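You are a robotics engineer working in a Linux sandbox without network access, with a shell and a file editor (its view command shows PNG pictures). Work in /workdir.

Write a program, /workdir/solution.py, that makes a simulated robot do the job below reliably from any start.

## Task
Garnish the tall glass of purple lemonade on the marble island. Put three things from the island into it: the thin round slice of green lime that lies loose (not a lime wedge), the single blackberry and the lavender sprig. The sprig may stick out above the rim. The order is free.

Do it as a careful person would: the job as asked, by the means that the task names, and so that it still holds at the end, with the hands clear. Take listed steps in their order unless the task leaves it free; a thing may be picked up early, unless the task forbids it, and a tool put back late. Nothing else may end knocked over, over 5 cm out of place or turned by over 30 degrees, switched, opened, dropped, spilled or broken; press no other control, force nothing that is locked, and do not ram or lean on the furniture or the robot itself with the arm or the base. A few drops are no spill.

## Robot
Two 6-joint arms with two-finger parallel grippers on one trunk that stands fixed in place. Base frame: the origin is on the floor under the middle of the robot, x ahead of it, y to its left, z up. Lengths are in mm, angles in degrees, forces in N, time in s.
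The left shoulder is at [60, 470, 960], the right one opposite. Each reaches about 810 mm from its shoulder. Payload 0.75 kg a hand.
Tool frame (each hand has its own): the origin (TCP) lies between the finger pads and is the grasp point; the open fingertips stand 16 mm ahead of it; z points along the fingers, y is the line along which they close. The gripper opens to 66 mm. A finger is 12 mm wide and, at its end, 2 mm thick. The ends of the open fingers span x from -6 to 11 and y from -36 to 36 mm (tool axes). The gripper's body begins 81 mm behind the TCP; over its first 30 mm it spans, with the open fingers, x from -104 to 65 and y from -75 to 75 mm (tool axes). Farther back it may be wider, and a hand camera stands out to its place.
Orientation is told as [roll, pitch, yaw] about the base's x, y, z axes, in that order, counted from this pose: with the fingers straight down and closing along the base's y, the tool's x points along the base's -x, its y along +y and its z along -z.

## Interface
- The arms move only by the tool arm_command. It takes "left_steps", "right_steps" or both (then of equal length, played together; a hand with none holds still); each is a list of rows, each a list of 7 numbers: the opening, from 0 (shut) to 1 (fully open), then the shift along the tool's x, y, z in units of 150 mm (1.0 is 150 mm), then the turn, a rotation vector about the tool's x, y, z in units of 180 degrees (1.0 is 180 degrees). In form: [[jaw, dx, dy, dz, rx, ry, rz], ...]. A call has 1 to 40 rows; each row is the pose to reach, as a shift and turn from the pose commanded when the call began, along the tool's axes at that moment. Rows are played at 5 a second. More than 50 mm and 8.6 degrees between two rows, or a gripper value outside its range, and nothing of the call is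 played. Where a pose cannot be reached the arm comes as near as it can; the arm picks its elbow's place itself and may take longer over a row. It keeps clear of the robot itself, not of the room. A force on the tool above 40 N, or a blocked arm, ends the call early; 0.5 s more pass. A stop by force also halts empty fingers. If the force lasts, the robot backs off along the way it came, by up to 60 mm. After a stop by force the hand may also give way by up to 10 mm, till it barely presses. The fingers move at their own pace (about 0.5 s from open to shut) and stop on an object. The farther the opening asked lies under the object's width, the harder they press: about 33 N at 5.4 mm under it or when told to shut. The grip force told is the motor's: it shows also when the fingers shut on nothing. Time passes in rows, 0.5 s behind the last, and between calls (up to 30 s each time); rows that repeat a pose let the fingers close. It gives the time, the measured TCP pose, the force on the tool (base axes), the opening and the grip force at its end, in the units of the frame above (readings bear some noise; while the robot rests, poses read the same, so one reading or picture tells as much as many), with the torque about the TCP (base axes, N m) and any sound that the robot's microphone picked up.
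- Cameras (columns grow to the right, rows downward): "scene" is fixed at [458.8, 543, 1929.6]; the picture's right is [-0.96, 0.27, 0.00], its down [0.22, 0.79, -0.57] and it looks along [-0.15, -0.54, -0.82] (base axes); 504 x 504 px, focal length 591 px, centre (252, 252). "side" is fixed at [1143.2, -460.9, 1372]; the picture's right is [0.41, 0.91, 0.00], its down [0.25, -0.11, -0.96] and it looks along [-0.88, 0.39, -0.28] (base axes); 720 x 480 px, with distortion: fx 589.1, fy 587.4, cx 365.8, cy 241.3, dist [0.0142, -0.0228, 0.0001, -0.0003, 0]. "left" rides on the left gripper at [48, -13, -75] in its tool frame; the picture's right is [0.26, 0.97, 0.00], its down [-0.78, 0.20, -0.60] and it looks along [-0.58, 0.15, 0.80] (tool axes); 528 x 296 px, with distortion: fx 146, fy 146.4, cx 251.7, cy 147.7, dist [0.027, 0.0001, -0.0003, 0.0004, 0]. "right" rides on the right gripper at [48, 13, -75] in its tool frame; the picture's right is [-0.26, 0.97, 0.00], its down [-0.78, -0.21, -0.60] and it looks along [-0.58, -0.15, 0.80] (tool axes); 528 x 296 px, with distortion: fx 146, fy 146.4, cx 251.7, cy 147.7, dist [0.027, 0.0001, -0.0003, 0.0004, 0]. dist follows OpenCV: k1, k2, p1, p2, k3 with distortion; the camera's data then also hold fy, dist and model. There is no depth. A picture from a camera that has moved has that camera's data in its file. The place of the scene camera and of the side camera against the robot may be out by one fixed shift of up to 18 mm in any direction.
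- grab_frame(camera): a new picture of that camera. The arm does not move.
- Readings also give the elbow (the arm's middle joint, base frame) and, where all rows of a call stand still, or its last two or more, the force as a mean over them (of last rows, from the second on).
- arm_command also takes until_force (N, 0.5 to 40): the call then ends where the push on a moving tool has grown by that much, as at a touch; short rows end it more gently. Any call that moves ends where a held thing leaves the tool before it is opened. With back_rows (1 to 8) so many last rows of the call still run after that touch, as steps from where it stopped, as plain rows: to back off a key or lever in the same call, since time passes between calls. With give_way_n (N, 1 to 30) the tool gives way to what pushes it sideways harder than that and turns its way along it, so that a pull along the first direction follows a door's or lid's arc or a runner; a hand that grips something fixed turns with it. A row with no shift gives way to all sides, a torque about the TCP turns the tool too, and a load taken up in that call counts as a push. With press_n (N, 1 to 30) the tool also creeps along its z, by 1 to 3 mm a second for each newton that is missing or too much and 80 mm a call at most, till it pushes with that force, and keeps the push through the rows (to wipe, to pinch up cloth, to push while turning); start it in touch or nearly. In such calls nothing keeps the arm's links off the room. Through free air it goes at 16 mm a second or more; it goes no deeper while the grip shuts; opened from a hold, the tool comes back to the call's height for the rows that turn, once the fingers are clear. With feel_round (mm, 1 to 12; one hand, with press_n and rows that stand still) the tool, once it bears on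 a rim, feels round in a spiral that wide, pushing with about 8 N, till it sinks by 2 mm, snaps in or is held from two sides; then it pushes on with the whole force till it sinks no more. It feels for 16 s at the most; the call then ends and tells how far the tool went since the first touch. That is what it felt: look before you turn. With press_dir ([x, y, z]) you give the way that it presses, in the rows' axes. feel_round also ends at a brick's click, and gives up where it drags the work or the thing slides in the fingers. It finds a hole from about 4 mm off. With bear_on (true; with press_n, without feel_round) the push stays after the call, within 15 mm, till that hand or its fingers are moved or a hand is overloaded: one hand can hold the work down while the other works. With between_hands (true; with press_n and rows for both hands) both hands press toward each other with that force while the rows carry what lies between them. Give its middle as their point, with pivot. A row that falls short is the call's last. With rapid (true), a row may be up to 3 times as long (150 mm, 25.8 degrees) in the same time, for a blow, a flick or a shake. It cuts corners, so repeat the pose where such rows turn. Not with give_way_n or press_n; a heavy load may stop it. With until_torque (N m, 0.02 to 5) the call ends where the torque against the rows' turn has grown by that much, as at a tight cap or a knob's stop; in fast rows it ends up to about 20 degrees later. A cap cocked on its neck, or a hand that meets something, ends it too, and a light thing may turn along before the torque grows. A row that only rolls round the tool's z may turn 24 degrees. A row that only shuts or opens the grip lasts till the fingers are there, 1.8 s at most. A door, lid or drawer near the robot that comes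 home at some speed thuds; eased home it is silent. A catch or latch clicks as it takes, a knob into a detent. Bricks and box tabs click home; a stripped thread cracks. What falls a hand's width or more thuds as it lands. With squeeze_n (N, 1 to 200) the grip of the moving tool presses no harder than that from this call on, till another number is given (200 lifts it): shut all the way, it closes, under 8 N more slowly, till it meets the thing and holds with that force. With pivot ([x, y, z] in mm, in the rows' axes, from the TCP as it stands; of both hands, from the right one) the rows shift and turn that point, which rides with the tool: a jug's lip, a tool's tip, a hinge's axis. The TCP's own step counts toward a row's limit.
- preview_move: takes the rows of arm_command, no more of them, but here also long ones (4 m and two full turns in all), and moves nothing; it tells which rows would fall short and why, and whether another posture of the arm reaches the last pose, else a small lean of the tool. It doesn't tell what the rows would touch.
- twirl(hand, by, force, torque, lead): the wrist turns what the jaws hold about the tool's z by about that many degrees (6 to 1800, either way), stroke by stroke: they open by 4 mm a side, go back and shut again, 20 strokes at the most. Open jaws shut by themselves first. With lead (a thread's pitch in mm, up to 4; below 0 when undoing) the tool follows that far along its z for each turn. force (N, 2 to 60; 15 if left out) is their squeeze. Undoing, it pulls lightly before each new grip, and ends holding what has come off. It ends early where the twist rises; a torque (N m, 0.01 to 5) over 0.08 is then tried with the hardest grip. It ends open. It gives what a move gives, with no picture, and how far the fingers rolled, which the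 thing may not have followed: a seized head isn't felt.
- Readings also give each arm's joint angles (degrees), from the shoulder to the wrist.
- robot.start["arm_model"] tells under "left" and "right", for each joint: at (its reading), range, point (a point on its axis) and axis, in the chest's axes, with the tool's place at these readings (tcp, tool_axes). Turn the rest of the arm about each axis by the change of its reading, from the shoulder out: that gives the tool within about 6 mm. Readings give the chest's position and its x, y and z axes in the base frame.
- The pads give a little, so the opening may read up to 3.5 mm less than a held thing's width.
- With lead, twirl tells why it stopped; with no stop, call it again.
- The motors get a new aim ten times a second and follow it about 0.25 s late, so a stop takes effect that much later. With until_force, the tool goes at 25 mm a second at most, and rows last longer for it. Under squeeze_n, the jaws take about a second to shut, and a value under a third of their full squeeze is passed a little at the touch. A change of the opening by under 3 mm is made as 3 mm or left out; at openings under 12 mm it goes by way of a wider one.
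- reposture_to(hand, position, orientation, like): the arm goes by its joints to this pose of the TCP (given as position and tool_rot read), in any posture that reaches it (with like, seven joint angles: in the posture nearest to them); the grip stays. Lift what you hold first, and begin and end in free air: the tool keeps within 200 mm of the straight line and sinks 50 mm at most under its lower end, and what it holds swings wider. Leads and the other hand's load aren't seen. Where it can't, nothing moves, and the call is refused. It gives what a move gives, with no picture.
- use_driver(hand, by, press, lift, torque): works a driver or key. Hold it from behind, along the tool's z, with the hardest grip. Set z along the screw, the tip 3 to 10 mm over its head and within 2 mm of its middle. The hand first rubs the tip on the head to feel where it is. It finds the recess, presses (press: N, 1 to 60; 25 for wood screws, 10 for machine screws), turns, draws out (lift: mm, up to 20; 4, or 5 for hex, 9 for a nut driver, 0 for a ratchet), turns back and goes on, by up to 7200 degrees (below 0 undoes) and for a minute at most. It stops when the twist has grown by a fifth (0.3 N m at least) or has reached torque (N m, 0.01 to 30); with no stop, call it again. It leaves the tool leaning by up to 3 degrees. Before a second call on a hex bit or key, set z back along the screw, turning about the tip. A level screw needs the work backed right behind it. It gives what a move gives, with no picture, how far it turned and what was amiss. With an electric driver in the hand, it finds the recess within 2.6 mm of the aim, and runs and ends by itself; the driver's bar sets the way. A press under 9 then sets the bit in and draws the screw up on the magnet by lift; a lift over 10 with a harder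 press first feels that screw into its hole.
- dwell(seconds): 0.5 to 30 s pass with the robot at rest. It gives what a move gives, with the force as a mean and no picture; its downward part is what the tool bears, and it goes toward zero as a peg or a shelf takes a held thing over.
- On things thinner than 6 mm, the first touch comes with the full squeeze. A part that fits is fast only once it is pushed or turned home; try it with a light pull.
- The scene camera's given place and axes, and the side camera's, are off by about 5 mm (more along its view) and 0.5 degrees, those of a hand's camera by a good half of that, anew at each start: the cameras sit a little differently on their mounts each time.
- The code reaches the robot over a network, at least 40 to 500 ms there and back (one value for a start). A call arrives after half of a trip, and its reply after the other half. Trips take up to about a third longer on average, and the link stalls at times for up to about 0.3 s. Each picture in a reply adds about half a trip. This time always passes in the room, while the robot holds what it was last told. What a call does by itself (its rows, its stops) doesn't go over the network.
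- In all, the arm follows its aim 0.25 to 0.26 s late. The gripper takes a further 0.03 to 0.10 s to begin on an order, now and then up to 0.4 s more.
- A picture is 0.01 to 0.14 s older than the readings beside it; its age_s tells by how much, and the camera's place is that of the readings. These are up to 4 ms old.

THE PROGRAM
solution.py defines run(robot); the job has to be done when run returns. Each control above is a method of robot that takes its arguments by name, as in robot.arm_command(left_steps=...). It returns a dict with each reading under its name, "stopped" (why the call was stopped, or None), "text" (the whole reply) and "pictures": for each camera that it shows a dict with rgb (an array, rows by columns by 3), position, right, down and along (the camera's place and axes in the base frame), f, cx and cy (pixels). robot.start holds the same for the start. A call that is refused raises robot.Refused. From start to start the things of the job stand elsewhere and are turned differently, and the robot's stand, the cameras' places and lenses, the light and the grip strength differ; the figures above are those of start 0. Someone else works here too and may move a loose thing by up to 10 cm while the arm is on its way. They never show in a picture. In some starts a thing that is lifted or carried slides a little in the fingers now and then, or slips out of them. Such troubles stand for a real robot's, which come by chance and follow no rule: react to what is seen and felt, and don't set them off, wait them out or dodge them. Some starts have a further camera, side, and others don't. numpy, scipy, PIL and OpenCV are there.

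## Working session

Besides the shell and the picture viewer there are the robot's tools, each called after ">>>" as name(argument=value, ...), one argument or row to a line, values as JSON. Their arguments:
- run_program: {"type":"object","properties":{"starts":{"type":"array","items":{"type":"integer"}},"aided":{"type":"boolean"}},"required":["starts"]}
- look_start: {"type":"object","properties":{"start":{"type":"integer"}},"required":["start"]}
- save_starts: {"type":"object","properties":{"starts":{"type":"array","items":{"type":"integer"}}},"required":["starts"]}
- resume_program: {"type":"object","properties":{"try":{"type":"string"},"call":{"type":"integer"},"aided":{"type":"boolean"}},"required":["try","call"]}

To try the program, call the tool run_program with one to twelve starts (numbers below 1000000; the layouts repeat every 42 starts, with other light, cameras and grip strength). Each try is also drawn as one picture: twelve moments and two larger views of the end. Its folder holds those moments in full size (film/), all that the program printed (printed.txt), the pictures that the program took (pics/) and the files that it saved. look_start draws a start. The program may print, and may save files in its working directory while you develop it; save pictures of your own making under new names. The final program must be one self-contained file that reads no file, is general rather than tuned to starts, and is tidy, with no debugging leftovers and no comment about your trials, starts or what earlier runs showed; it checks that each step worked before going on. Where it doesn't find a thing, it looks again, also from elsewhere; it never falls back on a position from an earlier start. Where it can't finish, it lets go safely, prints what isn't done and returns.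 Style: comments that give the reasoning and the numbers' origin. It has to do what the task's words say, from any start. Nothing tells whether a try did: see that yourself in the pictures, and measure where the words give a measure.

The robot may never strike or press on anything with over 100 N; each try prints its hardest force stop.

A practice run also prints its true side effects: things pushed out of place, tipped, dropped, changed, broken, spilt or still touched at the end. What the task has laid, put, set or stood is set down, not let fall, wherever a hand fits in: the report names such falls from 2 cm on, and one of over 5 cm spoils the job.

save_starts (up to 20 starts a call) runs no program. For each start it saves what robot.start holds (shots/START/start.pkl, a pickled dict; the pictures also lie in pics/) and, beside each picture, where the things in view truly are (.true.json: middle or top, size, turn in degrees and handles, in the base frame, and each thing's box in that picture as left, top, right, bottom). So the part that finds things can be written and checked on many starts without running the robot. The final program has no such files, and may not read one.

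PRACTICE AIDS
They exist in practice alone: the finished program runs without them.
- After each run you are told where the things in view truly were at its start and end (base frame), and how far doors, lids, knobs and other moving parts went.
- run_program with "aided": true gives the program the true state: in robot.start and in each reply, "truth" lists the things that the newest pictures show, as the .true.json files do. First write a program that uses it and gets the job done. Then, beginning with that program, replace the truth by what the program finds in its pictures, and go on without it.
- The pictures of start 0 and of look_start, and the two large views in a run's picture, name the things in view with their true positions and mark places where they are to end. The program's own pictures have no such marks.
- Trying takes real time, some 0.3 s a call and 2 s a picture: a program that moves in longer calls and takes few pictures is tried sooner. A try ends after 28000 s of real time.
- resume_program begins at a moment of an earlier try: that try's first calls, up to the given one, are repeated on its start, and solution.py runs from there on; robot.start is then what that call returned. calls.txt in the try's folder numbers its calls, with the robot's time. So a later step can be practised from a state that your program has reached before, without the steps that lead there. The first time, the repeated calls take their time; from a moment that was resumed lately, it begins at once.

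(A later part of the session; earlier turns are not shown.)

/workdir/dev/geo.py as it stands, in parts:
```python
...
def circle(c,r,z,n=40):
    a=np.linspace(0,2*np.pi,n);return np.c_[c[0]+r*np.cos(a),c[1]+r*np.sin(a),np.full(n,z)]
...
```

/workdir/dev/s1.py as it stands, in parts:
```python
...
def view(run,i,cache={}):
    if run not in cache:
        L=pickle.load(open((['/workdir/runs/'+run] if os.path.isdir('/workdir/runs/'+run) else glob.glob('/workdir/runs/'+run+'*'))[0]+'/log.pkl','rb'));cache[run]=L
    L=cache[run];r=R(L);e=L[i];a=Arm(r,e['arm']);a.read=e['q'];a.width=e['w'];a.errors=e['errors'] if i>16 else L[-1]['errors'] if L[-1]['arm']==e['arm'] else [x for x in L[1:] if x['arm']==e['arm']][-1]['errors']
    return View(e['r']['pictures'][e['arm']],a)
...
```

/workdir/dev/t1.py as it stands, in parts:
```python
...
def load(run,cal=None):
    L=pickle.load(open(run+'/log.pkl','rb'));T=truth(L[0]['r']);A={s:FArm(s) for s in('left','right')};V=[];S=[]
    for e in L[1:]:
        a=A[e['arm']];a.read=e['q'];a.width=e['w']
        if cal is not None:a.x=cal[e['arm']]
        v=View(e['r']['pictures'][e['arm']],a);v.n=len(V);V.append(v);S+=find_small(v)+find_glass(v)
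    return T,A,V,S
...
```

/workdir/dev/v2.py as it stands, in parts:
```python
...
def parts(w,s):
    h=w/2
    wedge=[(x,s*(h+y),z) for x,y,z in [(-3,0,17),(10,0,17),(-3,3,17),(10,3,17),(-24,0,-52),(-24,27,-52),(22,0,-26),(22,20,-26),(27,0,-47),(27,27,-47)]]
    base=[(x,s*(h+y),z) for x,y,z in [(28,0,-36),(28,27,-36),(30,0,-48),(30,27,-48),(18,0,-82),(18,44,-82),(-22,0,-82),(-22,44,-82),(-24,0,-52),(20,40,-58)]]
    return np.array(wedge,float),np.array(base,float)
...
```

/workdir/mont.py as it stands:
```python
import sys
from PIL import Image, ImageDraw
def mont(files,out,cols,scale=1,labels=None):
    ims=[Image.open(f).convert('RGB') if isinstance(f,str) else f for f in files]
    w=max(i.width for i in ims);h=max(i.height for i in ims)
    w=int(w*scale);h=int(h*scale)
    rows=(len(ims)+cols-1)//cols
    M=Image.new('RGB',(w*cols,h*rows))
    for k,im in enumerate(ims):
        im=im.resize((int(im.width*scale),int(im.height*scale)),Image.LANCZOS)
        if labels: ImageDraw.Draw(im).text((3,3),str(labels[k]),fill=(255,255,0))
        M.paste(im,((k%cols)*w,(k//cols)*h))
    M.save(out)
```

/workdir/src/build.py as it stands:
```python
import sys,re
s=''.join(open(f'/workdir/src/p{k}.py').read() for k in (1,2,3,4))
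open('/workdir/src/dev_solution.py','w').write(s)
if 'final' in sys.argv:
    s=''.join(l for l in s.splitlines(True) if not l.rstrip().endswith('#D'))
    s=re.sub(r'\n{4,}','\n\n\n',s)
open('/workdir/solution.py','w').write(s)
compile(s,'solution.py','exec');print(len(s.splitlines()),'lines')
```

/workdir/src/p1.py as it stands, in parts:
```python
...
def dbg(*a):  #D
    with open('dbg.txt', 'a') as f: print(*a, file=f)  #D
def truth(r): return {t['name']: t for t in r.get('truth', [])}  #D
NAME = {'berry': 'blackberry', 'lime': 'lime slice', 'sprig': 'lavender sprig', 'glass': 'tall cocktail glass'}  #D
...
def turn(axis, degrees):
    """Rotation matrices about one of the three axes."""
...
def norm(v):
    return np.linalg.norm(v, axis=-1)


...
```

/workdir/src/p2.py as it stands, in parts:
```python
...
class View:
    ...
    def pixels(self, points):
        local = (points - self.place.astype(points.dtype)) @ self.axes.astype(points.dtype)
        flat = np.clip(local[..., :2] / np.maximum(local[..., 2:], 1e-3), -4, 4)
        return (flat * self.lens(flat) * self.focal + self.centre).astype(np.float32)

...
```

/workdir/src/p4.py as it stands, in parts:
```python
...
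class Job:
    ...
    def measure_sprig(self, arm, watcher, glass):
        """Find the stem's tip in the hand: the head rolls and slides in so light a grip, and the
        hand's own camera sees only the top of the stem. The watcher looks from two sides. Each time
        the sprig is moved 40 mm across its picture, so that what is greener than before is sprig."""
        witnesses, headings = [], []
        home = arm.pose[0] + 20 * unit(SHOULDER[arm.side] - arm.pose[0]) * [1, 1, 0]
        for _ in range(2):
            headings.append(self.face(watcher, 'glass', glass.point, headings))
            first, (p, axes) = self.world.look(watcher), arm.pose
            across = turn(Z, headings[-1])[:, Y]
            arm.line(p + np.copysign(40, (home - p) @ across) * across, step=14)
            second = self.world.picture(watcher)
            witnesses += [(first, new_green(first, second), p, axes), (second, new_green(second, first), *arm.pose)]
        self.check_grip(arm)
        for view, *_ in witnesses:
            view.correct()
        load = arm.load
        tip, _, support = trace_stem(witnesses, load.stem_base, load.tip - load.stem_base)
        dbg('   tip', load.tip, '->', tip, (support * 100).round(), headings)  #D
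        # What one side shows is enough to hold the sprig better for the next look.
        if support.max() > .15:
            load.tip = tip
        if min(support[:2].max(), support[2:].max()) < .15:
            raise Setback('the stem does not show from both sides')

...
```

```bash
cd /workdir/src; sed -i 's/if support.max() > .15:/if support.max() > .25:/; s/support\[2:\].max()) < .15:/support[2:].max()) < .25:/' p4.py; python3 build.py; cat > /workdir/dev/sm.py <<'E'
import sys,glob,re
for run in sorted(glob.glob('/workdir/runs/'+sys.argv[1]+'*')):
    d=open(run+'/dbg.txt').read();parts=d.split('===== ')
    print(run.split('/')[-1],end=': ')
    for p in parts[1:]:
        k=p.split()[0];g=re.findall(r'   grip \S+ -> (\S+) (\S+)[^\n]*\n(?:  > \w+ shut[^\n]*in hand (\[[^\]]*\]))',p)
        held=[float(f) for w,f in re.findall(r' w ([\d.]+) ([\d.]+) F',p) if g and abs(float(w)-float(g[-1][0]))<2.5]
        rel=re.findall(r'(?:release|in 1\d\d.0|in 88.0) tcp[^\n]*in hand (\[[^\]]*\]) to glass (\[[^\]]*\])',p)
        print(k,' '.join(f'{w}/{f} {" ".join(h.split())}' for w,f,h in g),'minF',min(held,default=None),'rel',*[' '.join(x.split()) for r in rel for x in r],'stops',p.count('STOP'),end=' | ')
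    print()
E
python3 /workdir/dev/sm.py 028
```

```text
1381 lines
028_start1: berry 19.5/1.4 [-2.8 -3. 14. ] minF None rel [-3.1 -4.1 13.3] [-3. -3.] stops 0 | lime 37.0/4.1 [ 4.3 -7.4 12.1] minF None rel [ 0.8 -3.4 15.4] [-3. 0.] stops 0 | sprig 10.9/2.7 [-64.8 26.3 -8.6] minF None rel [-52.4 26.3 -14.7] [12. -7.] stops 0 | 
028_start11: berry 17.8/1.8 [-1.4 3.4 6.5] minF None rel [-2.2 4.6 4.9] [1. 5.] stops 1 | lime 38.2/2.7 [ 3.3 0.2 11.6] minF None rel [3.5 3.7 9.6] [0. 6.] stops 0 | sprig 11.4/2.6 [ 70. -27.8 2.2] minF None rel [ 67.8 -27.9 1.5] [13. -2.] stops 0 | 
028_start13: berry 19.2/1.9 [ 2.5 -1.8 8.6] minF None rel [1.5 0.4 9.6] [-4. 1.] stops 0 | lime 37.2/4.8 [-1.6 0. 13.1] minF None rel [-1.5 0.6 13.5] [-1. -2.] stops 0 | sprig 10.8/2.2 [ 62.7 -23.9 -19.8] minF None rel [ 60.9 -27.3 -19.4] [16. -6.] stops 0 | 
028_start2: berry 17.4/2.0 [ 5.1 -2.9 8.9] minF None rel [4.2 4.5 9.4] [-2. 2.] stops 1 | lime 37.8/4.0 [ 2.2 -1. 13.8] minF None rel [ 4.5 5. 12.4] [-1. 1.] stops 0 | sprig 10.8/2.9 [ 68.2 -26.6 -7.6] minF None rel [ 69.4 -26.3 -3.3] [11. -9.] stops 0 | 
028_start4: berry 18.9/3.7 [ 3.3 -2.3 11.6] minF None rel [ 2.1 0.5 12.8] [-2. 1.] stops 0 | lime 37.8/3.4 [ 5.5 -4.8 13.3] minF None rel [ 1.3 -2. 14.8] [-2. -3.] stops 0 | sprig 10.8/2.3 [-56.3 27.6 -8. ] 10.1/3.0 [ 64.4 -25.8 -7. ] minF None rel [ 67.5 -27.8 -4.4] [15. -1.] stops 0 | 
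028_start6: berry 18.6/3.7 [-1.2 -0.9 10.2] minF None rel [-0. -0.4 10.4] [-2. -2.] stops 0 | lime 38.4/3.0 [-1.6 1.7 14. ] minF None rel [-1. 0.3 14.5] [-1. -2.] stops 0 | sprig 10.8/2.1 [-50.4 28.5 -13.5] minF None rel [-50.6 27.9 -14.3] [ -6. -17.] stops 0 | 
028_start8: berry 18.5/3.2 [-3.3 -1.5 10.4] minF None rel [-1.6 -1.6 9.2] [-1. 2.] stops 0 | lime 37.7/4.4 [ 1.8 -1.6 14.4] minF None rel [-5.1 -2.3 13.3] [ 0. -2.] stops 0 | sprig 10.4/3.1 [-53.7 20.9 -10. ] minF None rel [-53.5 29.1 -14.7] [12. -7.] stops 0 | 
028_start9: berry  minF None rel stops 2 | lime 38.0/3.4 [ 5.7 0.7 13.5] minF None rel [ 6.9 -0.7 16. ] [-1. -2.] stops 0 | sprig 10.1/3.5 [-55.5 20.7 -5.7] minF None rel [-62.3 19.3 -15.8] [ 11. -13.] stops 0 | 
```

>>> run_program(
  starts=[44,51,14,15,16,17,18,19],
  aided=true,
)

```text
start 44: the program ran to its end; ended at 314 s after 171 calls; force stops 0; side effects: none; picture: runs/029_start44/film.png
truly, at the start (base frame, mm): lime slice middle [462.0, 280.0, 919.0], turned -98.0 degrees; tall cocktail glass middle [446.0, 28.0, 994.0], turned 90.0 degrees; blackberry middle [440.0, 106.0, 927.0], turned 118.0 degrees; lavender sprig middle [452.0, -232.0, 927.0], turned 76.0 degrees; large shaker tin middle [365.0, 488.0, 1003.0], turned 90.0 degrees; small glass jug middle [438.0, 604.0, 948.0], turned 90.0 degrees; copper teapot handle middle [643.0, -448.0, 1091.0], turned to -0.0 degrees (shut -124.0, open 124.0); small shaker tin middle [596.0, 563.0, 977.0], turned 90.0 degrees; small glass lid middle [643.0, -448.0, 1046.0], turned 90.0 degrees; ribbed glass teapot middle [633.0, -432.0, 975.0], turned 123.0 degrees; sugar syrup cup middle [641.0, 406.0, 965.0], turned 90.0 degrees; black napkin middle [578.0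, 676.0, 917.0], its own corners [[671.0, 610.0, 916.0], [672.0, 616.0, 917.0], [664.0, 614.0, 918.0], [664.0, 616.0, 919.0]], 26% lying open; wide glass lid middle [609.0, 666.0, 935.0], turned 90.0 degrees; long bar spoon middle [607.0, 723.0, 921.0], turned -175.0 degrees
truly, at the end (base frame, mm): lime slice middle [446.0, 15.0, 1044.0], turned -145.0 degrees; tall cocktail glass middle [446.0, 28.0, 994.0], turned 90.0 degrees; blackberry middle [459.0, 20.0, 939.0], turned 36.0 degrees; lavender sprig middle [448.0, 4.0, 1031.0], turned -123.0 degrees; large shaker tin middle [365.0, 488.0, 1003.0], turned 90.0 degrees; small glass jug middle [438.0, 604.0, 948.0], turned 90.0 degrees; copper teapot handle middle [643.0, -448.0, 1091.0], turned to -0.0 degrees (shut -124.0, open 124.0); small glass lid middle [643.0, -448.0, 1046.0], turned 90.0 degrees; sugar syrup cup middle [641.0, 406.0, 965.0], turned 90.0 degrees; ribbed glass teapot middle [633.0, -432.0, 975.0], turned 123.0 degrees
truly, parts that move: copper teapot handle turns from -124 (shut) to 124 (open) degrees: -0 at the start, -0 to -0 on the way, -0 at the end; island linen drawer slides from 0 (shut) to 400 (open) mm: 0 at the start, 0 to 0 on the way, 0 at the end
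Trying again: row 27 steps farther than a row can; nothing moved.
All three things are in the glass.

start 51: the program ran to its end; ended at 330 s after 158 calls; force stops 0; side effects: none; picture: runs/029_start51/film.png
truly, at the start (base frame, mm): lime slice middle [468.0, 222.0, 919.0], turned -13.0 degrees; tall cocktail glass middle [446.0, -22.0, 994.0], turned 90.0 degrees; blackberry middle [453.0, 306.0, 927.0], turned -180.0 degrees; lavender sprig middle [425.0, -196.0, 927.0], turned -168.0 degrees; large shaker tin middle [365.0, 438.0, 1003.0], turned 90.0 degrees; small glass jug middle [438.0, 554.0, 948.0], turned 90.0 degrees; copper teapot handle middle [643.0, -498.0, 1091.0], turned to -0.0 degrees (shut -124.0, open 124.0); small shaker tin middle [596.0, 513.0, 977.0], turned 90.0 degrees; small glass lid middle [643.0, -498.0, 1046.0], turned 90.0 degrees; ribbed glass teapot middle [633.0, -482.0, 975.0], turned 123.0 degrees; black napkin middle [578.0, 626.0, 917.0], its own corners [[671.0, 560.0, 916.0], [672.0, 566.0, 917.0], [664.0, 564.0, 918.0], [664.0, 566.0, 919.0]], 26% lying open; sugar syrup cup middle [641.0, 356.0, 965.0], turned 90.0 degrees; wide glass lid middle [609.0, 616.0, 935.0], turned 90.0 degrees; long bar spoon middle [607.0, 673.0, 921.0], turned -175.0 degrees; vodka bottle middle [480.0, 843.0, 1067.0], turned 82.0 degrees; round glass teapot middle [682.0, -345.0, 961.0], turned 118.0 degrees
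truly, at the end (base frame, mm): lime slice middle [440.0, -3.0, 1039.0], turned 7.0 degrees; tall cocktail glass middle [446.0, -22.0, 994.0], turned 90.0 degrees; blackberry middle [448.0, -41.0, 940.0], turned 175.0 degrees; lavender sprig middle [460.0, -5.0, 1031.0], turned 55.0 degrees; large shaker tin middle [365.0, 438.0, 1003.0], turned 90.0 degrees; small glass jug middle [438.0, 554.0, 948.0], turned 90.0 degrees; small shaker tin middle [596.0, 513.0, 977.0], turned 90.0 degrees; copper teapot handle middle [643.0, -498.0, 1091.0], turned to -0.0 degrees (shut -124.0, open 124.0); small glass lid middle [643.0, -498.0, 1046.0], turned 90.0 degrees; ribbed glass teapot middle [633.0, -482.0, 975.0], turned 123.0 degrees; black napkin middle [578.0, 626.0, 917.0], its own corners [[671.0, 560.0, 916.0], [672.0, 566.0, 917.0], [664.0, 564.0, 918.0], [664.0, 566.0, 919.0]], 26% lying open
truly, parts that move: copper teapot handle turns from -124 (shut) to 124 (open) degrees: -0 at the start, -0 to -0 on the way, -0 at the end; island linen drawer slides from 0 (shut) to 400 (open) mm: 0 at the start, 0 to 0 on the way, 0 at the end
All three things are in the glass.

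start 14: the program ran to its end; ended at 309 s after 161 calls; force stops 0; side effects: none; picture: runs/029_start14/film.png
truly, at the start (base frame, mm): lime slice middle [446.0, 79.0, 919.0], turned -127.0 degrees; tall cocktail glass middle [496.0, -22.0, 994.0], turned 90.0 degrees; blackberry middle [472.0, 213.0, 927.0], turned 26.0 degrees; lavender sprig middle [468.0, -336.0, 927.0], turned -59.0 degrees; large shaker tin middle [415.0, 438.0, 1003.0], turned 90.0 degrees; small glass jug middle [488.0, 554.0, 948.0], turned 90.0 degrees; small shaker tin middle [646.0, 513.0, 977.0], turned 90.0 degrees; copper teapot handle middle [693.0, -498.0, 1091.0], turned to -0.0 degrees (shut -124.0, open 124.0); small glass lid middle [693.0, -498.0, 1046.0], turned 90.0 degrees; ribbed glass teapot middle [683.0, -482.0, 975.0], turned 123.0 degrees; black napkin middle [628.0, 626.0, 917.0], its own corners [[721.0, 560.0, 916.0], [722.0, 566.0, 917.0], [714.0, 564.0, 918.0], [714.0, 566.0, 919.0]], 26% lying open; long bar spoon middle [657.0, 673.0, 921.0], turned -175.0 degrees
truly, at the end (base frame, mm): lime slice middle [508.0, -14.0, 1046.0], turned 180.0 degrees; tall cocktail glass middle [496.0, -22.0, 994.0], turned 90.0 degrees; blackberry middle [514.0, -22.0, 943.0], turned -60.0 degrees; lavender sprig middle [487.0, -43.0, 1033.0], turned 118.0 degrees; large shaker tin middle [415.0, 438.0, 1003.0], turned 90.0 degrees; small glass jug middle [488.0, 554.0, 948.0], turned 90.0 degrees; small shaker tin middle [646.0, 513.0, 977.0], turned 90.0 degrees; copper teapot handle middle [693.0, -498.0, 1091.0], turned to -0.0 degrees (shut -124.0, open 124.0)
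truly, parts that move: copper teapot handle turns from -124 (shut) to 124 (open) degrees: -0 at the start, -0 to -0 on the way, -0 at the end; island linen drawer slides from 0 (shut) to 400 (open) mm: 0 at the start, 0 to 0 on the way, 0 at the end
All three things are in the glass.

start 15: the program ran to its end; ended at 323 s after 155 calls; force stops 0; side effects: none; picture: runs/029_start15/film.png
truly, at the start (base frame, mm): lime slice middle [373.0, 119.0, 919.0], turned 20.0 degrees; tall cocktail glass middle [446.0, 28.0, 994.0], turned 90.0 degrees; blackberry middle [431.0, 222.0, 927.0], turned -129.0 degrees; lavender sprig middle [331.0, -241.0, 927.0], turned -81.0 degrees; large shaker tin middle [365.0, 488.0, 1003.0], turned 90.0 degrees; small glass jug middle [438.0, 604.0, 948.0], turned 90.0 degrees; copper teapot handle middle [643.0, -448.0, 1091.0], turned to -0.0 degrees (shut -124.0, open 124.0); small shaker tin middle [596.0, 563.0, 977.0], turned 90.0 degrees; small glass lid middle [643.0, -448.0, 1046.0], turned 90.0 degrees; ribbed glass teapot middle [633.0, -432.0, 975.0], turned 123.0 degrees; sugar syrup cup middle [641.0, 406.0, 965.0], turned 90.0 degrees; black napkin middle [578.0, 676.0, 917.0], its own corners [[671.0, 610.0, 916.0], [672.0, 616.0, 917.0], [664.0, 614.0, 918.0], [664.0, 616.0, 919.0]], 26% lying open; wide glass lid middle [609.0, 666.0, 935.0], turned 90.0 degrees; long bar spoon middle [607.0, 723.0, 921.0], turned -175.0 degrees
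truly, at the end (base frame, mm): lime slice middle [449.0, 41.0, 1050.0], turned 35.0 degrees; tall cocktail glass middle [446.0, 28.0, 994.0], turned 90.0 degrees; blackberry middle [450.0, 20.0, 937.0], turned 152.0 degrees; lavender sprig middle [460.0, 7.0, 1029.0], turned 35.0 degrees; large shaker tin middle [365.0, 488.0, 1003.0], turned 90.0 degrees; small glass jug middle [438.0, 604.0, 948.0], turned 90.0 degrees; copper teapot handle middle [643.0, -448.0, 1091.0], turned to -0.0 degrees (shut -124.0, open 124.0); small shaker tin middle [596.0, 563.0, 977.0], turned 90.0 degrees; small glass lid middle [643.0, -448.0, 1046.0], turned 90.0 degrees; ribbed glass teapot middle [633.0, -432.0, 975.0], turned 123.0 degrees; sugar syrup cup middle [641.0, 406.0, 965.0], turned 90.0 degrees
truly, parts that move: copper teapot handle turns from -124 (shut) to 124 (open) degrees: -0 at the start, -0 to -0 on the way, -0 at the end; island linen drawer slides from 0 (shut) to 400 (open) mm: 0 at the start, 0 to 0 on the way, 0 at the end
All three things are in the glass.

start 16: the program ran to its end; ended at 319 s after 166 calls; force stops 0; side effects: none; picture: runs/029_start16/film.png
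truly, at the start (base frame, mm): lime slice middle [447.0, 138.0, 919.0], turned 162.0 degrees; tall cocktail glass middle [446.0, 28.0, 994.0], turned 90.0 degrees; blackberry middle [371.0, 214.0, 927.0], turned 139.0 degrees; lavender sprig middle [475.0, -220.0, 927.0], turned 132.0 degrees; large shaker tin middle [365.0, 488.0, 1003.0], turned 90.0 degrees; small glass jug middle [438.0, 604.0, 948.0], turned 90.0 degrees; copper teapot handle middle [643.0, -448.0, 1091.0], turned to -0.0 degrees (shut -124.0, open 124.0); small shaker tin middle [596.0, 563.0, 977.0], turned 90.0 degrees; small glass lid middle [643.0, -448.0, 1046.0], turned 90.0 degrees; ribbed glass teapot middle [633.0, -432.0, 975.0], turned 123.0 degrees; sugar syrup cup middle [641.0, 406.0, 965.0], turned 90.0 degrees; black napkin middle [578.0, 676.0, 917.0], its own corners [[671.0, 610.0, 916.0], [672.0, 616.0, 917.0], [664.0, 614.0, 918.0], [664.0, 616.0, 919.0]], 26% lying open; wide glass lid middle [609.0, 666.0, 935.0], turned 90.0 degrees; long bar spoon middle [607.0, 723.0, 921.0], turned -175.0 degrees
truly, at the end (base frame, mm): lime slice middle [451.0, 40.0, 1040.0], turned 103.0 degrees; tall cocktail glass middle [446.0, 28.0, 994.0], turned 90.0 degrees; blackberry middle [439.0, 20.0, 938.0], turned 85.0 degrees; lavender sprig middle [456.0, 24.0, 1033.0], turned 158.0 degrees; large shaker tin middle [365.0, 488.0, 1003.0], turned 90.0 degrees; copper teapot handle middle [643.0, -448.0, 1091.0], turned to -0.0 degrees (shut -124.0, open 124.0); small glass lid middle [643.0, -448.0, 1046.0], turned 90.0 degrees; ribbed glass teapot middle [633.0, -432.0, 975.0], turned 123.0 degrees; sugar syrup cup middle [641.0, 406.0, 965.0], turned 90.0 degrees
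truly, parts that move: copper teapot handle turns from -124 (shut) to 124 (open) degrees: -0 at the start, -0 to -0 on the way, -0 at the end; island linen drawer slides from 0 (shut) to 400 (open) mm: 0 at the start, 0 to 0 on the way, 0 at the end
All three things are in the glass.

start 17: the program ran to its end; ended at 280 s after 154 calls; force stops 0; side effects: none; picture: runs/029_start17/film.png
truly, at the start (base frame, mm): lime slice middle [385.0, 218.0, 919.0], turned -93.0 degrees; tall cocktail glass middle [396.0, -22.0, 994.0], turned 90.0 degrees; blackberry middle [413.0, 270.0, 927.0], turned -172.0 degrees; lavender sprig middle [395.0, -227.0, 927.0], turned 84.0 degrees; large shaker tin middle [314.0, 436.0, 1003.0], turned 93.0 degrees; small glass jug middle [388.0, 554.0, 948.0], turned 90.0 degrees; copper teapot handle middle [593.0, -498.0, 1091.0], turned to -0.0 degrees (shut -124.0, open 124.0); small shaker tin middle [546.0, 513.0, 977.0], turned 90.0 degrees; small glass lid middle [593.0, -498.0, 1046.0], turned 90.0 degrees; ribbed glass teapot middle [583.0, -482.0, 975.0], turned 123.0 degrees; black napkin middle [528.0, 626.0, 917.0], its own corners [[621.0, 560.0, 916.0], [622.0, 566.0, 917.0], [614.0, 564.0, 918.0], [614.0, 566.0, 919.0]], 26% lying open; sugar syrup cup middle [591.0, 356.0, 965.0], turned 90.0 degrees; wide glass lid middle [559.0, 616.0, 935.0], turned 90.0 degrees; long bar spoon middle [557.0, 673.0, 921.0], turned -175.0 degrees; round glass teapot middle [632.0, -345.0, 961.0], turned 118.0 degrees; steel jigger middle [564.0, 722.0, 976.0], turned 90.0 degrees
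truly, at the end (base frame, mm): lime slice middle [396.0, -35.0, 1046.0], turned -85.0 degrees; tall cocktail glass middle [396.0, -22.0, 994.0], turned 90.0 degrees; blackberry middle [404.0, -36.0, 938.0], turned -16.0 degrees; lavender sprig middle [416.0, -16.0, 1033.0], turned 128.0 degrees; large shaker tin middle [314.0, 436.0, 1003.0], turned 93.0 degrees; small glass jug middle [388.0, 554.0, 948.0], turned 90.0 degrees; copper teapot handle middle [593.0, -498.0, 1091.0], turned to -0.0 degrees (shut -124.0, open 124.0); small glass lid middle [593.0, -498.0, 1046.0], turned 90.0 degrees; ribbed glass teapot middle [583.0, -482.0, 975.0], turned 123.0 degrees; sugar syrup cup middle [591.0, 356.0, 965.0], turned 90.0 degrees; round glass teapot middle [632.0, -345.0, 961.0], turned 118.0 degrees
truly, parts that move: copper teapot handle turns from -124 (shut) to 124 (open) degrees: -0 at the start, -0 to -0 on the way, -0 at the end
All three things are in the glass.

start 18: the program ran to its end; ended at 304 s after 169 calls; force stops 0; side effects: none; picture: runs/029_start18/film.png
truly, at the start (base frame, mm): lime slice middle [324.0, 180.0, 919.0], turned 142.0 degrees; tall cocktail glass middle [396.0, 78.0, 994.0], turned 90.0 degrees; blackberry middle [378.0, 309.0, 927.0], turned -69.0 degrees; lavender sprig middle [458.0, -148.0, 927.0], turned 80.0 degrees; large shaker tin middle [315.0, 538.0, 1003.0], turned 90.0 degrees; small glass jug middle [388.0, 654.0, 948.0], turned 90.0 degrees; copper teapot handle middle [593.0, -398.0, 1091.0], turned to -0.0 degrees (shut -124.0, open 124.0); small glass lid middle [593.0, -398.0, 1046.0], turned 90.0 degrees; small shaker tin middle [546.0, 613.0, 977.0], turned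 90.0 degrees; sugar syrup cup middle [591.0, 456.0, 965.0], turned 90.0 degrees; ribbed glass teapot middle [583.0, -382.0, 975.0], turned 123.0 degrees; ice cube middle [377.0, 88.0, 1041.0], turned -120.0 degrees; ice cube middle [408.0, 84.0, 1038.0], turned 27.0 degrees; black napkin middle [528.0, 726.0, 917.0], its own corners [[621.0, 660.0, 916.0], [622.0, 666.0, 917.0], [614.0, 664.0, 918.0], [614.0, 666.0, 919.0]], 26% lying open; wide glass lid middle [559.0, 716.0, 935.0], turned 90.0 degrees; amber glass middle [678.0, 384.0, 965.0], turned 90.0 degrees
truly, at the end (base frame, mm): lime slice middle [409.0, 84.0, 1045.0], turned -164.0 degrees; tall cocktail glass middle [396.0, 78.0, 994.0], turned 90.0 degrees; blackberry middle [410.0, 71.0, 939.0], turned -135.0 degrees; lavender sprig middle [399.0, 66.0, 1034.0], turned 132.0 degrees; large shaker tin middle [315.0, 538.0, 1003.0], turned 90.0 degrees; copper teapot handle middle [593.0, -398.0, 1091.0], turned to -0.0 degrees (shut -124.0, open 124.0); small glass lid middle [593.0, -398.0, 1046.0], turned 90.0 degrees; sugar syrup cup middle [591.0, 456.0, 965.0], turned 90.0 degrees; ribbed glass teapot middle [583.0, -382.0, 975.0], turned 123.0 degrees; ice cube middle [379.0, 89.0, 1044.0], turned -121.0 degrees
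truly, parts that move: copper teapot handle turns from -124 (shut) to 124 (open) degrees: -0 at the start, -0 to -0 on the way, -0 at the end
All three things are in the glass.

start 19: the program ran to its end; ended at 321 s after 163 calls; force stops 0; side effects: none; picture: runs/029_start19/film.png
truly, at the start (base frame, mm): lime slice middle [313.0, 104.0, 919.0], turned -59.0 degrees; tall cocktail glass middle [396.0, -22.0, 994.0], turned 90.0 degrees; blackberry middle [328.0, 40.0, 927.0], turned -144.0 degrees; lavender sprig middle [387.0, -241.0, 927.0], turned 70.0 degrees; large shaker tin middle [314.0, 437.0, 1003.0], turned 92.0 degrees; small glass jug middle [388.0, 554.0, 948.0], turned 90.0 degrees; copper teapot handle middle [593.0, -498.0, 1091.0], turned to -0.0 degrees (shut -124.0, open 124.0); small shaker tin middle [546.0, 513.0, 977.0], turned 90.0 degrees; small glass lid middle [593.0, -498.0, 1046.0], turned 90.0 degrees; ribbed glass teapot middle [583.0, -482.0, 975.0], turned 123.0 degrees; black napkin middle [528.0, 626.0, 917.0], its own corners [[621.0, 560.0, 916.0], [622.0, 566.0, 917.0], [614.0, 564.0, 918.0], [614.0, 566.0, 919.0]], 26% lying open; sugar syrup cup middle [591.0, 356.0, 965.0], turned 90.0 degrees; wide glass lid middle [559.0, 616.0, 935.0], turned 90.0 degrees; long bar spoon middle [557.0, 673.0, 921.0], turned -175.0 degrees; wooden cork stopper middle [430.0, 843.0, 1219.0], turned 82.0 degrees; round glass teapot middle [632.0, -345.0, 961.0], turned 118.0 degrees
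truly, at the end (base frame, mm): lime slice middle [398.0, -35.0, 1050.0], turned -62.0 degrees; tall cocktail glass middle [396.0, -22.0, 994.0], turned 90.0 degrees; blackberry middle [403.0, -39.0, 939.0], turned 63.0 degrees; lavender sprig middle [411.0, -8.0, 1028.0], turned 64.0 degrees; large shaker tin middle [314.0, 437.0, 1003.0], turned 92.0 degrees; small glass jug middle [388.0, 554.0, 948.0], turned 90.0 degrees; copper teapot handle middle [593.0, -498.0, 1091.0], turned to -0.0 degrees (shut -124.0, open 124.0); small shaker tin middle [546.0, 513.0, 977.0], turned 90.0 degrees; small glass lid middle [593.0, -498.0, 1046.0], turned 90.0 degrees; ribbed glass teapot middle [583.0, -482.0, 975.0], turned 123.0 degrees; sugar syrup cup middle [591.0, 356.0, 965.0], turned 90.0 degrees
truly, parts that move: copper teapot handle turns from -124 (shut) to 124 (open) degrees: -0 at the start, -0 to -0 on the way, -0 at the end; island linen drawer slides from 0 (shut) to 400 (open) mm: 0 at the start, 0 to 0 on the way, 0 at the end
All three things are in the glass.
```

```bash
cd /workdir; python3 dev/sm.py 029; grep -B6 -A5 "steps farther" runs/029_start44/dbg.txt | cut -c1-220
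```

```text
029_start14: berry 19.1/1.9 [7. 1.6 7.7] minF 1.4 rel [3.1 3.4 5.1] [-1. 2.] stops 1 | lime 37.8/4.2 [ 8.9 3.4 11.9] minF 3.5 rel [8.1 3.1 9.2] [-3. 3.] stops 0 | sprig 10.1/3.6 [-63.7 22.3 -14.2] minF 3.2 rel [-62. 19.1 -10.3] [ -8. -16.] stops 0 | 
029_start15: berry 19.8/1.8 [-4.8 4.9 7.2] minF 1.0 rel [-3.5 4. 10.3] [-2. 0.] stops 0 | lime 37.7/3.2 [-1.1 0.7 15.8] minF 3.3 rel [ 1. 6.3 13.5] [-3. 3.] stops 0 | sprig 11.0/2.5 [-60.7 16.1 -9.1] minF 8.7 rel [-59.3 33. -1.5] [ 2. -14.] stops 0 | 
029_start16: berry 19.5/1.5 [-3.3 6.8 9. ] minF 0.7 rel [-3.8 6. 9.3] [-1. 3.] stops 0 | lime 37.2/5.6 [-3.2 4.2 16.6] minF 4.3 rel [-2.4 6.8 14.7] [-1. 3.] stops 0 | sprig 10.9/2.8 [-62.9 28.9 -4.1] minF 4.4 rel [-56.9 32.9 1. ] [11. -4.] stops 0 | 
029_start17: berry 19.7/1.6 [-1.5 -2.5 9.7] minF 1.6 rel [0.3 6.1 8.6] [-2. 1.] stops 0 | lime 38.0/3.4 [ 2.2 4.5 14. ] minF 3.4 rel [ 1.9 5.9 13.8] [-1. -2.] stops 0 | sprig 10.3/3.9 [ 61.4 -29.8 -14.9] minF 2.6 rel [ 65.3 -33.2 -14.3] [13. -6.] stops 0 | 
029_start18: berry 19.0/2.0 [0.6 0.7 8.5] minF 1.6 rel [1.8 3.2 6.7] [0. 0.] stops 0 | lime 37.2/4.7 [ 5.7 0.7 13.3] minF 4.4 rel [ 4.8 1.8 13.1] [1. 2.] stops 0 | sprig 11.2/3.7 [ 69.1 -27.7 15.6] minF 2.5 rel [ 68.9 -27. 15.7] [ 5. -12.] stops 0 | 
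029_start19: berry 19.8/1.5 [ 7.1 3.5 12.7] minF 0.7 rel [-1. -4.1 12.8] [-1. -1.] stops 0 | lime 38.0/3.3 [ 1.1 -6.4 14. ] minF 2.8 rel [-1.1 -4.3 17.7] [ 1. -4.] stops 0 | sprig 9.2/8.2 [ 77.8 -26.8 -1.9] minF 4.9 rel [ 70.2 -24.6 -5. ] [15. -3.] stops 0 | 
029_start44: berry 19.9/1.3 [ 6.7 -1.2 11.4] minF 1.1 rel [2.7 0.7 9.9] [-1. 3.] stops 0 | lime 37.8/2.6 [ 0.1 -2.1 14.9] minF 2.5 rel [ 1.7 1.5 13.7] [-1. 1.] stops 0 | sprig 10.8/2.4 [ 66.8 -27.5 -5. ] minF 4.0 rel [ 66.1 -28.6 -4.9] [13. -3.] stops 0 | 
029_start51: berry 19.6/1.4 [ 4.4 -1.4 6.7] minF 0.7 rel [ 5.1 -2.7 7.6] [-4. 2.] stops 0 | lime 37.2/4.2 [ 4.4 -2. 13.6] minF 3.7 rel [ 2.8 -2.9 13. ] [-1. -1.] stops 0 | sprig 9.9/4.5 [-56.3 20.6 -8.1] minF 4.2 rel [-62.7 24.3 0.7] [12. 4.] stops 0 | 
  > sprig lifted tcp [ 454.  -166.6  989.7] true [ 435. -236.  983.] 73.0 157 in hand [ 66.7 -27.2  -5.4] to glass [ -11. -264.] glass err [-3.8  1.7]
   route 1 gap 64.0 need 17 ok 98 spread 1 0.4
   left to [ 353.6  135.3 1152.9] err [-1.4 -0.8  2.3] q [ 48. -11.  95.   2.  50.  -3.] w 65.5 0.0 F [-7.5, 9.5, -7.7] t 241.2
   pic 37 left [('glass', 0.84, [441.0, 30.0])]
   insertion lean 0.0 off 45.0 depth 112.0 room 22.6 [ 35.   36.4  34.3  88.1  61.7 -52.3] [ 35.   34.1  69.7 104.9  65.6 -89.2]
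   route 24 gap 26.0 need 17 ok 2 spread 1 0.1
SETBACK row 27 steps farther than a row can; nothing moved
  > sprig lifted tcp [ 454.  -165.5  993.6] true [ 435. -235.  987.] 73.0 157 in hand [ 66.7 -27.2  -6.1] to glass [ -11. -263.] glass err [-3.8  1.7]
   route 53 gap 113.0 need 17 ok 100 spread 1 0.6
   left to [ 336.6  118.3 1152.9] err [-1.  -2.6  1.5] q [ 57.  -9.  93. -14.  53.  21.] w 65.5 0.1 F [-5.2, 11.3, -9.4] t 245.6
   pic 38 left [('sprig', 1.0, [536.0, -270.0]), ('glass', 0.82, [441.0, 29.0])]
   insertion lean 0.0 off 45.0 depth 112.0 room 22.6 [ 35.   36.3  34.4  88.1  61.7 -52.3] [ 35.   34.1  69.7 104.9  65.6 -89.2]
```

View /workdir/runs/029_start19/film.png

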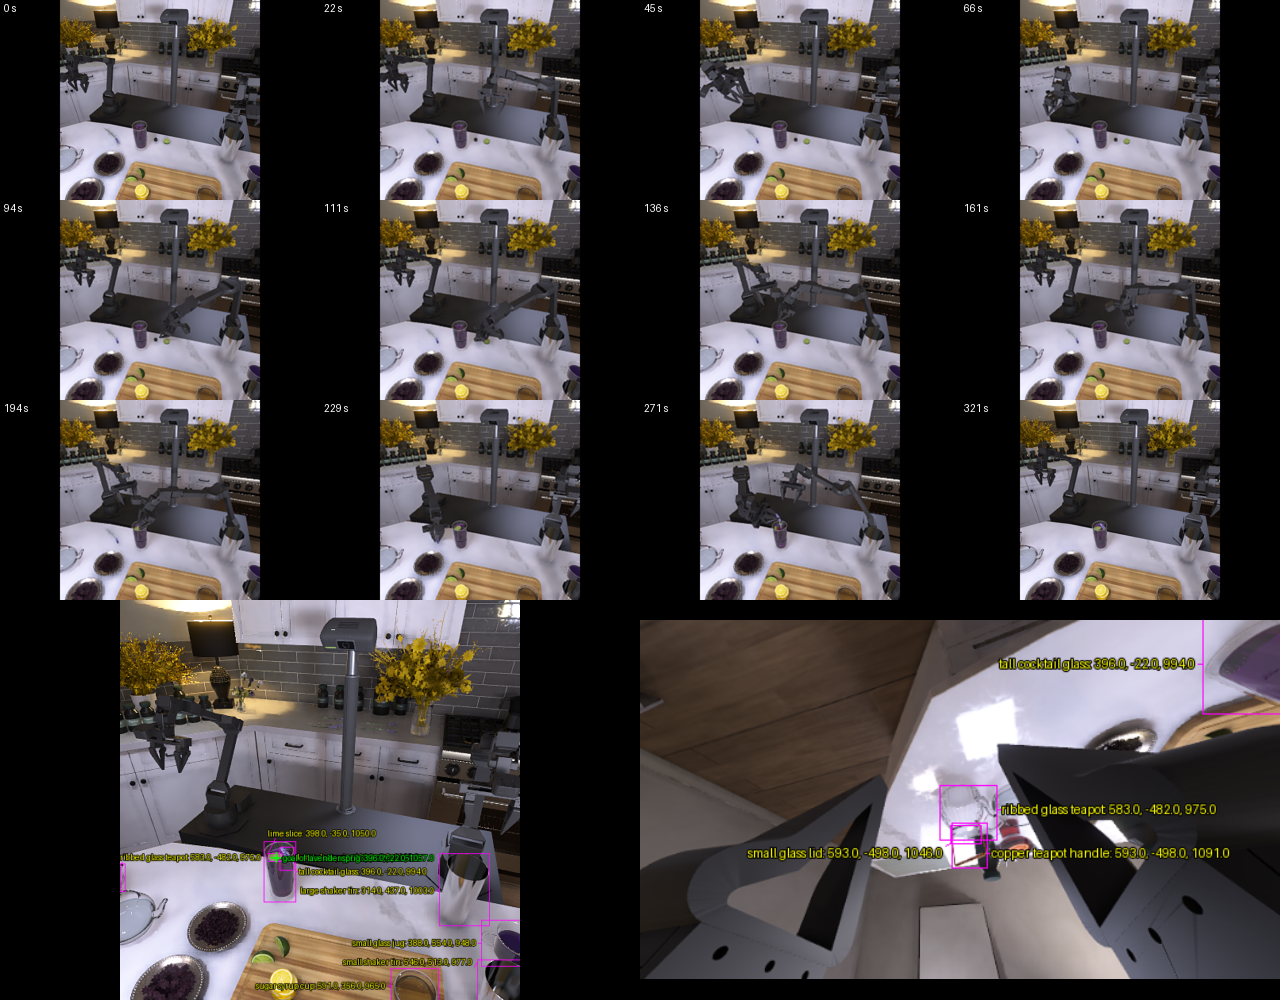

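```bash
cd /workdir/runs; for r in 029_start15 029_start19; do sed -n '/sprig down/,/sprig in 112/p' $r/dbg.txt | grep -E "right to|grip [0-9]|  > " | sed -E 's/q \[[^]]*\]//; s/to glass.*//' | cut -c1-150 | head -14; echo; done; grep -B3 -A3 STOP 029_start14/dbg.txt | cut -c1-220
```

```text
  > sprig down tcp [ 336.1 -303.1  933.1] true [ 331. -241.  927.] -81.0 160 in hand [-58.3  20.7  -9.4] 
   grip 0 -> 11.3 3.2 [ 336.1 -303.1  933.1]
   grip 0 -> 11.0 2.5 [ 336.1 -303.1  933.1]
  > sprig shut tcp [ 336.1 -303.1  933.1] true [ 336. -240.  926.] -85.0 156 in hand [-60.7  16.1  -9.1] 
   right to [ 340.4 -287.9  991. ] err [ 0.3 -1.1 -1.6]  w 9.4 9.6 F [2.2, 1.1, -7.1] t 252.2
  > sprig lifted tcp [ 340.7 -289.   989.3] true [ 340. -226.  982.] -85.0 157 in hand [-60.7  16.2  -9. ] 
   right to [ 428.1   21.4 1286.6] err [ 1.  -0.  -4.3]  w 9.2 9.0 F [1.8, 1.1, 5.7] t 265.8
   right to [ 394.5    1.4 1282.3] err [ 1.8  2.5 -6.6]  w 9.2 8.7 F [7.8, 17.3, 4.5] t 270.7
   right to [ 433.9   -9.8 1275.7] err [ 1.3  0.7 -2. ]  w 9.2 9.1 F [-8.9, -13.4, -4.5] t 277.1
  > sprig measured tcp [ 435.2   -9.1 1273.7] true [ 449.  -14. 1208.] 44.0 95 in hand [-59.6  31.2  -0.6] 
   right to [ 427.7   22.1 1286.6] err [ 0.6  0.9 -1.6]  w 9.2 9.3 F [-8.5, -14.8, -6.6] t 279.6
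   right to [ 427.7   22.1 1251.6] err [-0.9  1.3  0.2]  w 9.2 9.2 F [3.2, 2.2, 5.9] t 281.4
  > sprig entry tcp [ 426.7   23.4 1251.8] true [ 448.   15. 1187.] 110.0 94 in hand [-60.6  32.4  -1.1] 
   right to [ 427.7   22.1 1206.6] err [-1.   0.2  0.6]  w 9.2 8.9 F [-0.4, -1.4, 3.8] t 284.7

  > sprig down tcp [ 416.  -165.4  935.5] true [ 387. -241.  927.] 70.0 160 in hand [ 75.4 -30.6  -1. ] 
   grip 0 -> 11.5 4.3 [ 416.1 -165.   935.6]
   grip 0 -> 11.0 2.8 [ 416.1 -165.   935.6]
   grip 0 -> 9.4 8.1 [ 415.6 -164.4  935.6]
   grip 0 -> 9.2 8.2 [ 415.6 -164.4  935.6]
  > sprig shut tcp [ 415.6 -164.4  935.6] true [ 382. -239.  927.] 67.0 158 in hand [ 77.8 -26.8  -1.9] 
   right to [ 402.9 -166.9  994.2] err [ 0.2 -0.1 -4.8]  w 9.4 5.7 F [1.0, -0.4, -8.4] t 238.3
  > sprig lifted tcp [ 403.  -167.   989.4] true [ 369. -241.  981.] 67.0 157 in hand [ 77.5 -26.3  -1.3] 
   right to [ 406.2  -28.8 1291.8] err [ 2.9  2.4 -5.7]  w 9.4 5.6 F [18.8, 10.9, 5.3] t 251.0
   right to [ 374.4  -46.3 1286.1] err [ 1.3 -0.9  0.9]  w 9.4 5.4 F [16.3, 11.2, 5.1] t 252.9
   right to [ 375.7   -7.1 1287. ] err [ 1.5 -0.6 -3. ]  w 9.4 5.4 F [-14.5, -11.8, -7.7] t 259.6
  > sprig measured tcp [ 377.1   -7.7 1284. ] true [ 376.    4. 1209.] -116.0 87 in hand [ 71.5 -25.1  -4.6] 
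   right to [ 402.6  -26.3 1294.3] err [-0.1  0.3 -0.2]  w 9.4 5.5 F [0.9, 3.4, 5.7] t 261.9
   right to [ 402.6  -26.3 1259.3] err [ 2.   0.9 -1.6]  w 9.4 4.9 F [17.4, 11.9, 5.6] t 263.6

   grip 20.0 -> 19.5 1.0 [475.6 209.5 935.1]
   grip 24.5 -> 24.6 0.0 [476.  208.9 935.2]
   grip 22.4 -> 21.4 0.1 [475.9 209.3 935.1]
STOP stopped in row 3 (left hand): the held thing left the tool; the commanded pose is now the measured one [475.4 210.  935. ] 19.1 1.9 [-8.0, 5.0, -3.2] 117.0
   grip 19.2 -> 19.1 1.9 [475.6 209.9 935.5]
  > berry shut tcp [475.6 209.9 935.5] true [472. 215. 927.] 25.0 0 in hand [7.  1.6 7.7] to glass [-24. 237.] glass err [-0.6 -2.3]
   left to [469.5 214.7 995. ] err [ 1.4 -0.7 -1.2] q [32. 20. 75.  1. 77. -8.] w 19.1 1.8 F [-2.2, -0.1, -9.2] t 120.7
```

```bash
cd /workdir/dev; cat > mv.py <<'E'
import pickle,glob,sys,numpy as np
for run in sorted(sum((glob.glob('/workdir/runs/'+p+'*') for p in sys.argv[1:]),[])):
    try: L=pickle.load(open(run+'/log.pkl','rb'))
    except Exception: continue
    last={};out=[]
    for i,e in enumerate(L):
        for t in e['r'].get('truth',[]):
            c=np.array(t['centre'],float);n=t['name']
            if n=='ice cube':continue
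            if n in last and np.linalg.norm(c-last[n])>14 and abs(c[2]-last[n][2])<6 and (c[2]<935 or n not in('blackberry','lime slice','lavender sprig')): out.append((i,n,last[n].astype(int).tolist(),c.astype(int).tolist()))
            last[n]=c
    out=[o for o in out if sum(x[1]==o[1] for x in out)<4]
    if out: print(run.split('/')[-1],out[:4])
E
python3 mv.py 009 016 023 028 029; grep -n "sprig down" -B2 ../runs/029_start15/dbg.txt | cut -c1-200; awk 'NR>1' ../runs/029_start15/calls.txt | grep -nE "squeeze_n" | tail -6 | cut -c1-200; tail -42 ../runs/029_start15/calls.txt | head -14 | cut -c1-160
```

```text
165-   right to [ 336.6 -303.   934.7] err [ 0.   0.3 -0.1] q [ 37.   6. 109.  -9.  77. -35.] w 36.1 0.0 F [2.0, 2.5, 5.7] t 243.1
166-   grip 20 -> 20.0 0.2 [ 336.1 -303.1  933.1]
167:  > sprig down tcp [ 336.1 -303.1  933.1] true [ 331. -241.  927.] -81.0 160 in hand [-58.3  20.7  -9.4] to glass [-115. -269.] glass err [-10.5   2.5]
114 223.9 s grab_frame
115 229.4 s arm_command
116 231.0 s arm_command
117 237.0 s arm_command
118 237.3 s grab_frame
119 239.5 s arm_command
120 239.8 s grab_frame
121 241.5 s arm_command
122 243.1 s arm_command
123 244.6 s arm_command
124 245.8 s arm_command
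125 247.8 s arm_command
126 249.1 s arm_command
127 252.2 s arm_command
```

```bash
cd /workdir; cat > solution.py <<'E'
def run(robot):
    for sq in (16,):
        for k in range(3):
            r=robot.arm_command(right_steps=[[0,0,0,0,0,0,0]]*5,squeeze_n=sq);print(sq,r['right_grip_width'],r['right_grasp_force'])
    robot.arm_command(right_steps=[[.4,0,0,0,0,0,0]]*3)
E
```

```text
(no output)
```

>>> resume_program(
  try="029_start15",
  call=123,
)

```text
start 15: the program ran to its end; ended at 252 s after 4 calls; force stops 0; side effects: lavender on the floor; lavender was dropped, not set down; picture: runs/030_start15/film.png
truly, at the start (base frame, mm): lime slice middle [373.0, 119.0, 919.0], turned 20.0 degrees; tall cocktail glass middle [446.0, 28.0, 994.0], turned 90.0 degrees; blackberry middle [431.0, 222.0, 927.0], turned -129.0 degrees; lavender sprig middle [331.0, -241.0, 927.0], turned -81.0 degrees; large shaker tin middle [365.0, 488.0, 1003.0], turned 90.0 degrees; small glass jug middle [438.0, 604.0, 948.0], turned 90.0 degrees; copper teapot handle middle [643.0, -448.0, 1091.0], turned to -0.0 degrees (shut -124.0, open 124.0); small shaker tin middle [596.0, 563.0, 977.0], turned 90.0 degrees; small glass lid middle [643.0, -448.0, 1046.0], turned 90.0 degrees; ribbed glass teapot middle [633.0, -432.0, 975.0], turned 123.0 degrees; sugar syrup cup middle [641.0, 406.0, 965.0], turned 90.0 degrees; black napkin middle [578.0, 676.0, 917.0], its own corners [[671.0, 610.0, 916.0], [672.0, 616.0, 917.0], [664.0, 614.0, 918.0], [664.0, 616.0, 919.0]], 26% lying open; wide glass lid middle [609.0, 666.0, 935.0], turned 90.0 degrees; long bar spoon middle [607.0, 723.0, 921.0], turned -175.0 degrees
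truly, at the end (base frame, mm): lime slice middle [453.0, 39.0, 1050.0], turned -14.0 degrees; tall cocktail glass middle [446.0, 28.0, 994.0], turned 90.0 degrees; blackberry middle [450.0, 26.0, 939.0], turned -144.0 degrees; lavender sprig middle [301.0, -232.0, 36.0], turned 79.0 degrees; large shaker tin middle [365.0, 488.0, 1003.0], turned 90.0 degrees; small glass jug middle [438.0, 604.0, 948.0], turned 90.0 degrees; ribbed glass teapot middle [633.0, -432.0, 975.0], turned 123.0 degrees; round glass teapot middle [682.0, -295.0, 961.0], turned 118.0 degrees; small glass lid middle [643.0, -448.0, 1046.0], turned 90.0 degrees; island linen drawer middle [548.0, -75.0, 763.0], slid to 0.0 (shut 0.0, open 400.0); hibiscus saucer middle [610.0, -75.0, 925.0], turned 90.0 degrees; copper teapot handle middle [643.0, -448.0, 1091.0], turned to -0.0 degrees (shut -124.0, open 124.0); small shaker tin middle [596.0, 563.0, 977.0], turned 90.0 degrees; sugar syrup cup middle [641.0, 406.0, 965.0], turned 90.0 degrees
truly, parts that move: copper teapot handle turns from -124 (shut) to 124 (open) degrees: -0 at the start, -0 to -0 on the way, -0 at the end; island linen drawer slides from 0 (shut) to 400 (open) mm: 0 at the start, 0 to 0 on the way, 0 at the end
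16 9.0 13.9
16 8.5 18.0
16 8.5 18.0
```

```bash
cd /workdir/src; python3 build.py; cd ../dev; cat > g2.py <<'E'
from s1 import *
ims=[]
for run,i in (('023_start0',35),('028_start1',59),('028_start4',43)):
    v=view(run,i);L=view.__defaults__[0][run];g=np.array(truth(L[0]['r'])[NAME['glass']]['centre'],float)
    if run[:3]=='028': g[:2]+=(-3,7) if 'start1' in run else (-4,4)
    S=5;im=cv2.resize(v.rgb,None,fx=S,fy=S,interpolation=cv2.INTER_CUBIC)
    for r,z,c in ((31,916,(255,0,0)),(39,1073,(0,255,0)),(35,995,(255,255,0))):
        px=v.pixels(np.r_[g[:2],z]+r*turn(2,np.arange(0,360,10))[...,0])
        for u in px: cv2.circle(im,tuple(int(a) for a in (u+.5)*S),1,c,-1)
    c=((v.pixels(g[None])[0])*S).astype(int);ims.append(Image.fromarray(im[max(c[1]-380,0):c[1]+420,c[0]-220:c[0]+220]))
mont(ims,'/workdir/m1.png',3,.8)
E
python3 g2.py
```

```text
1381 lines
```

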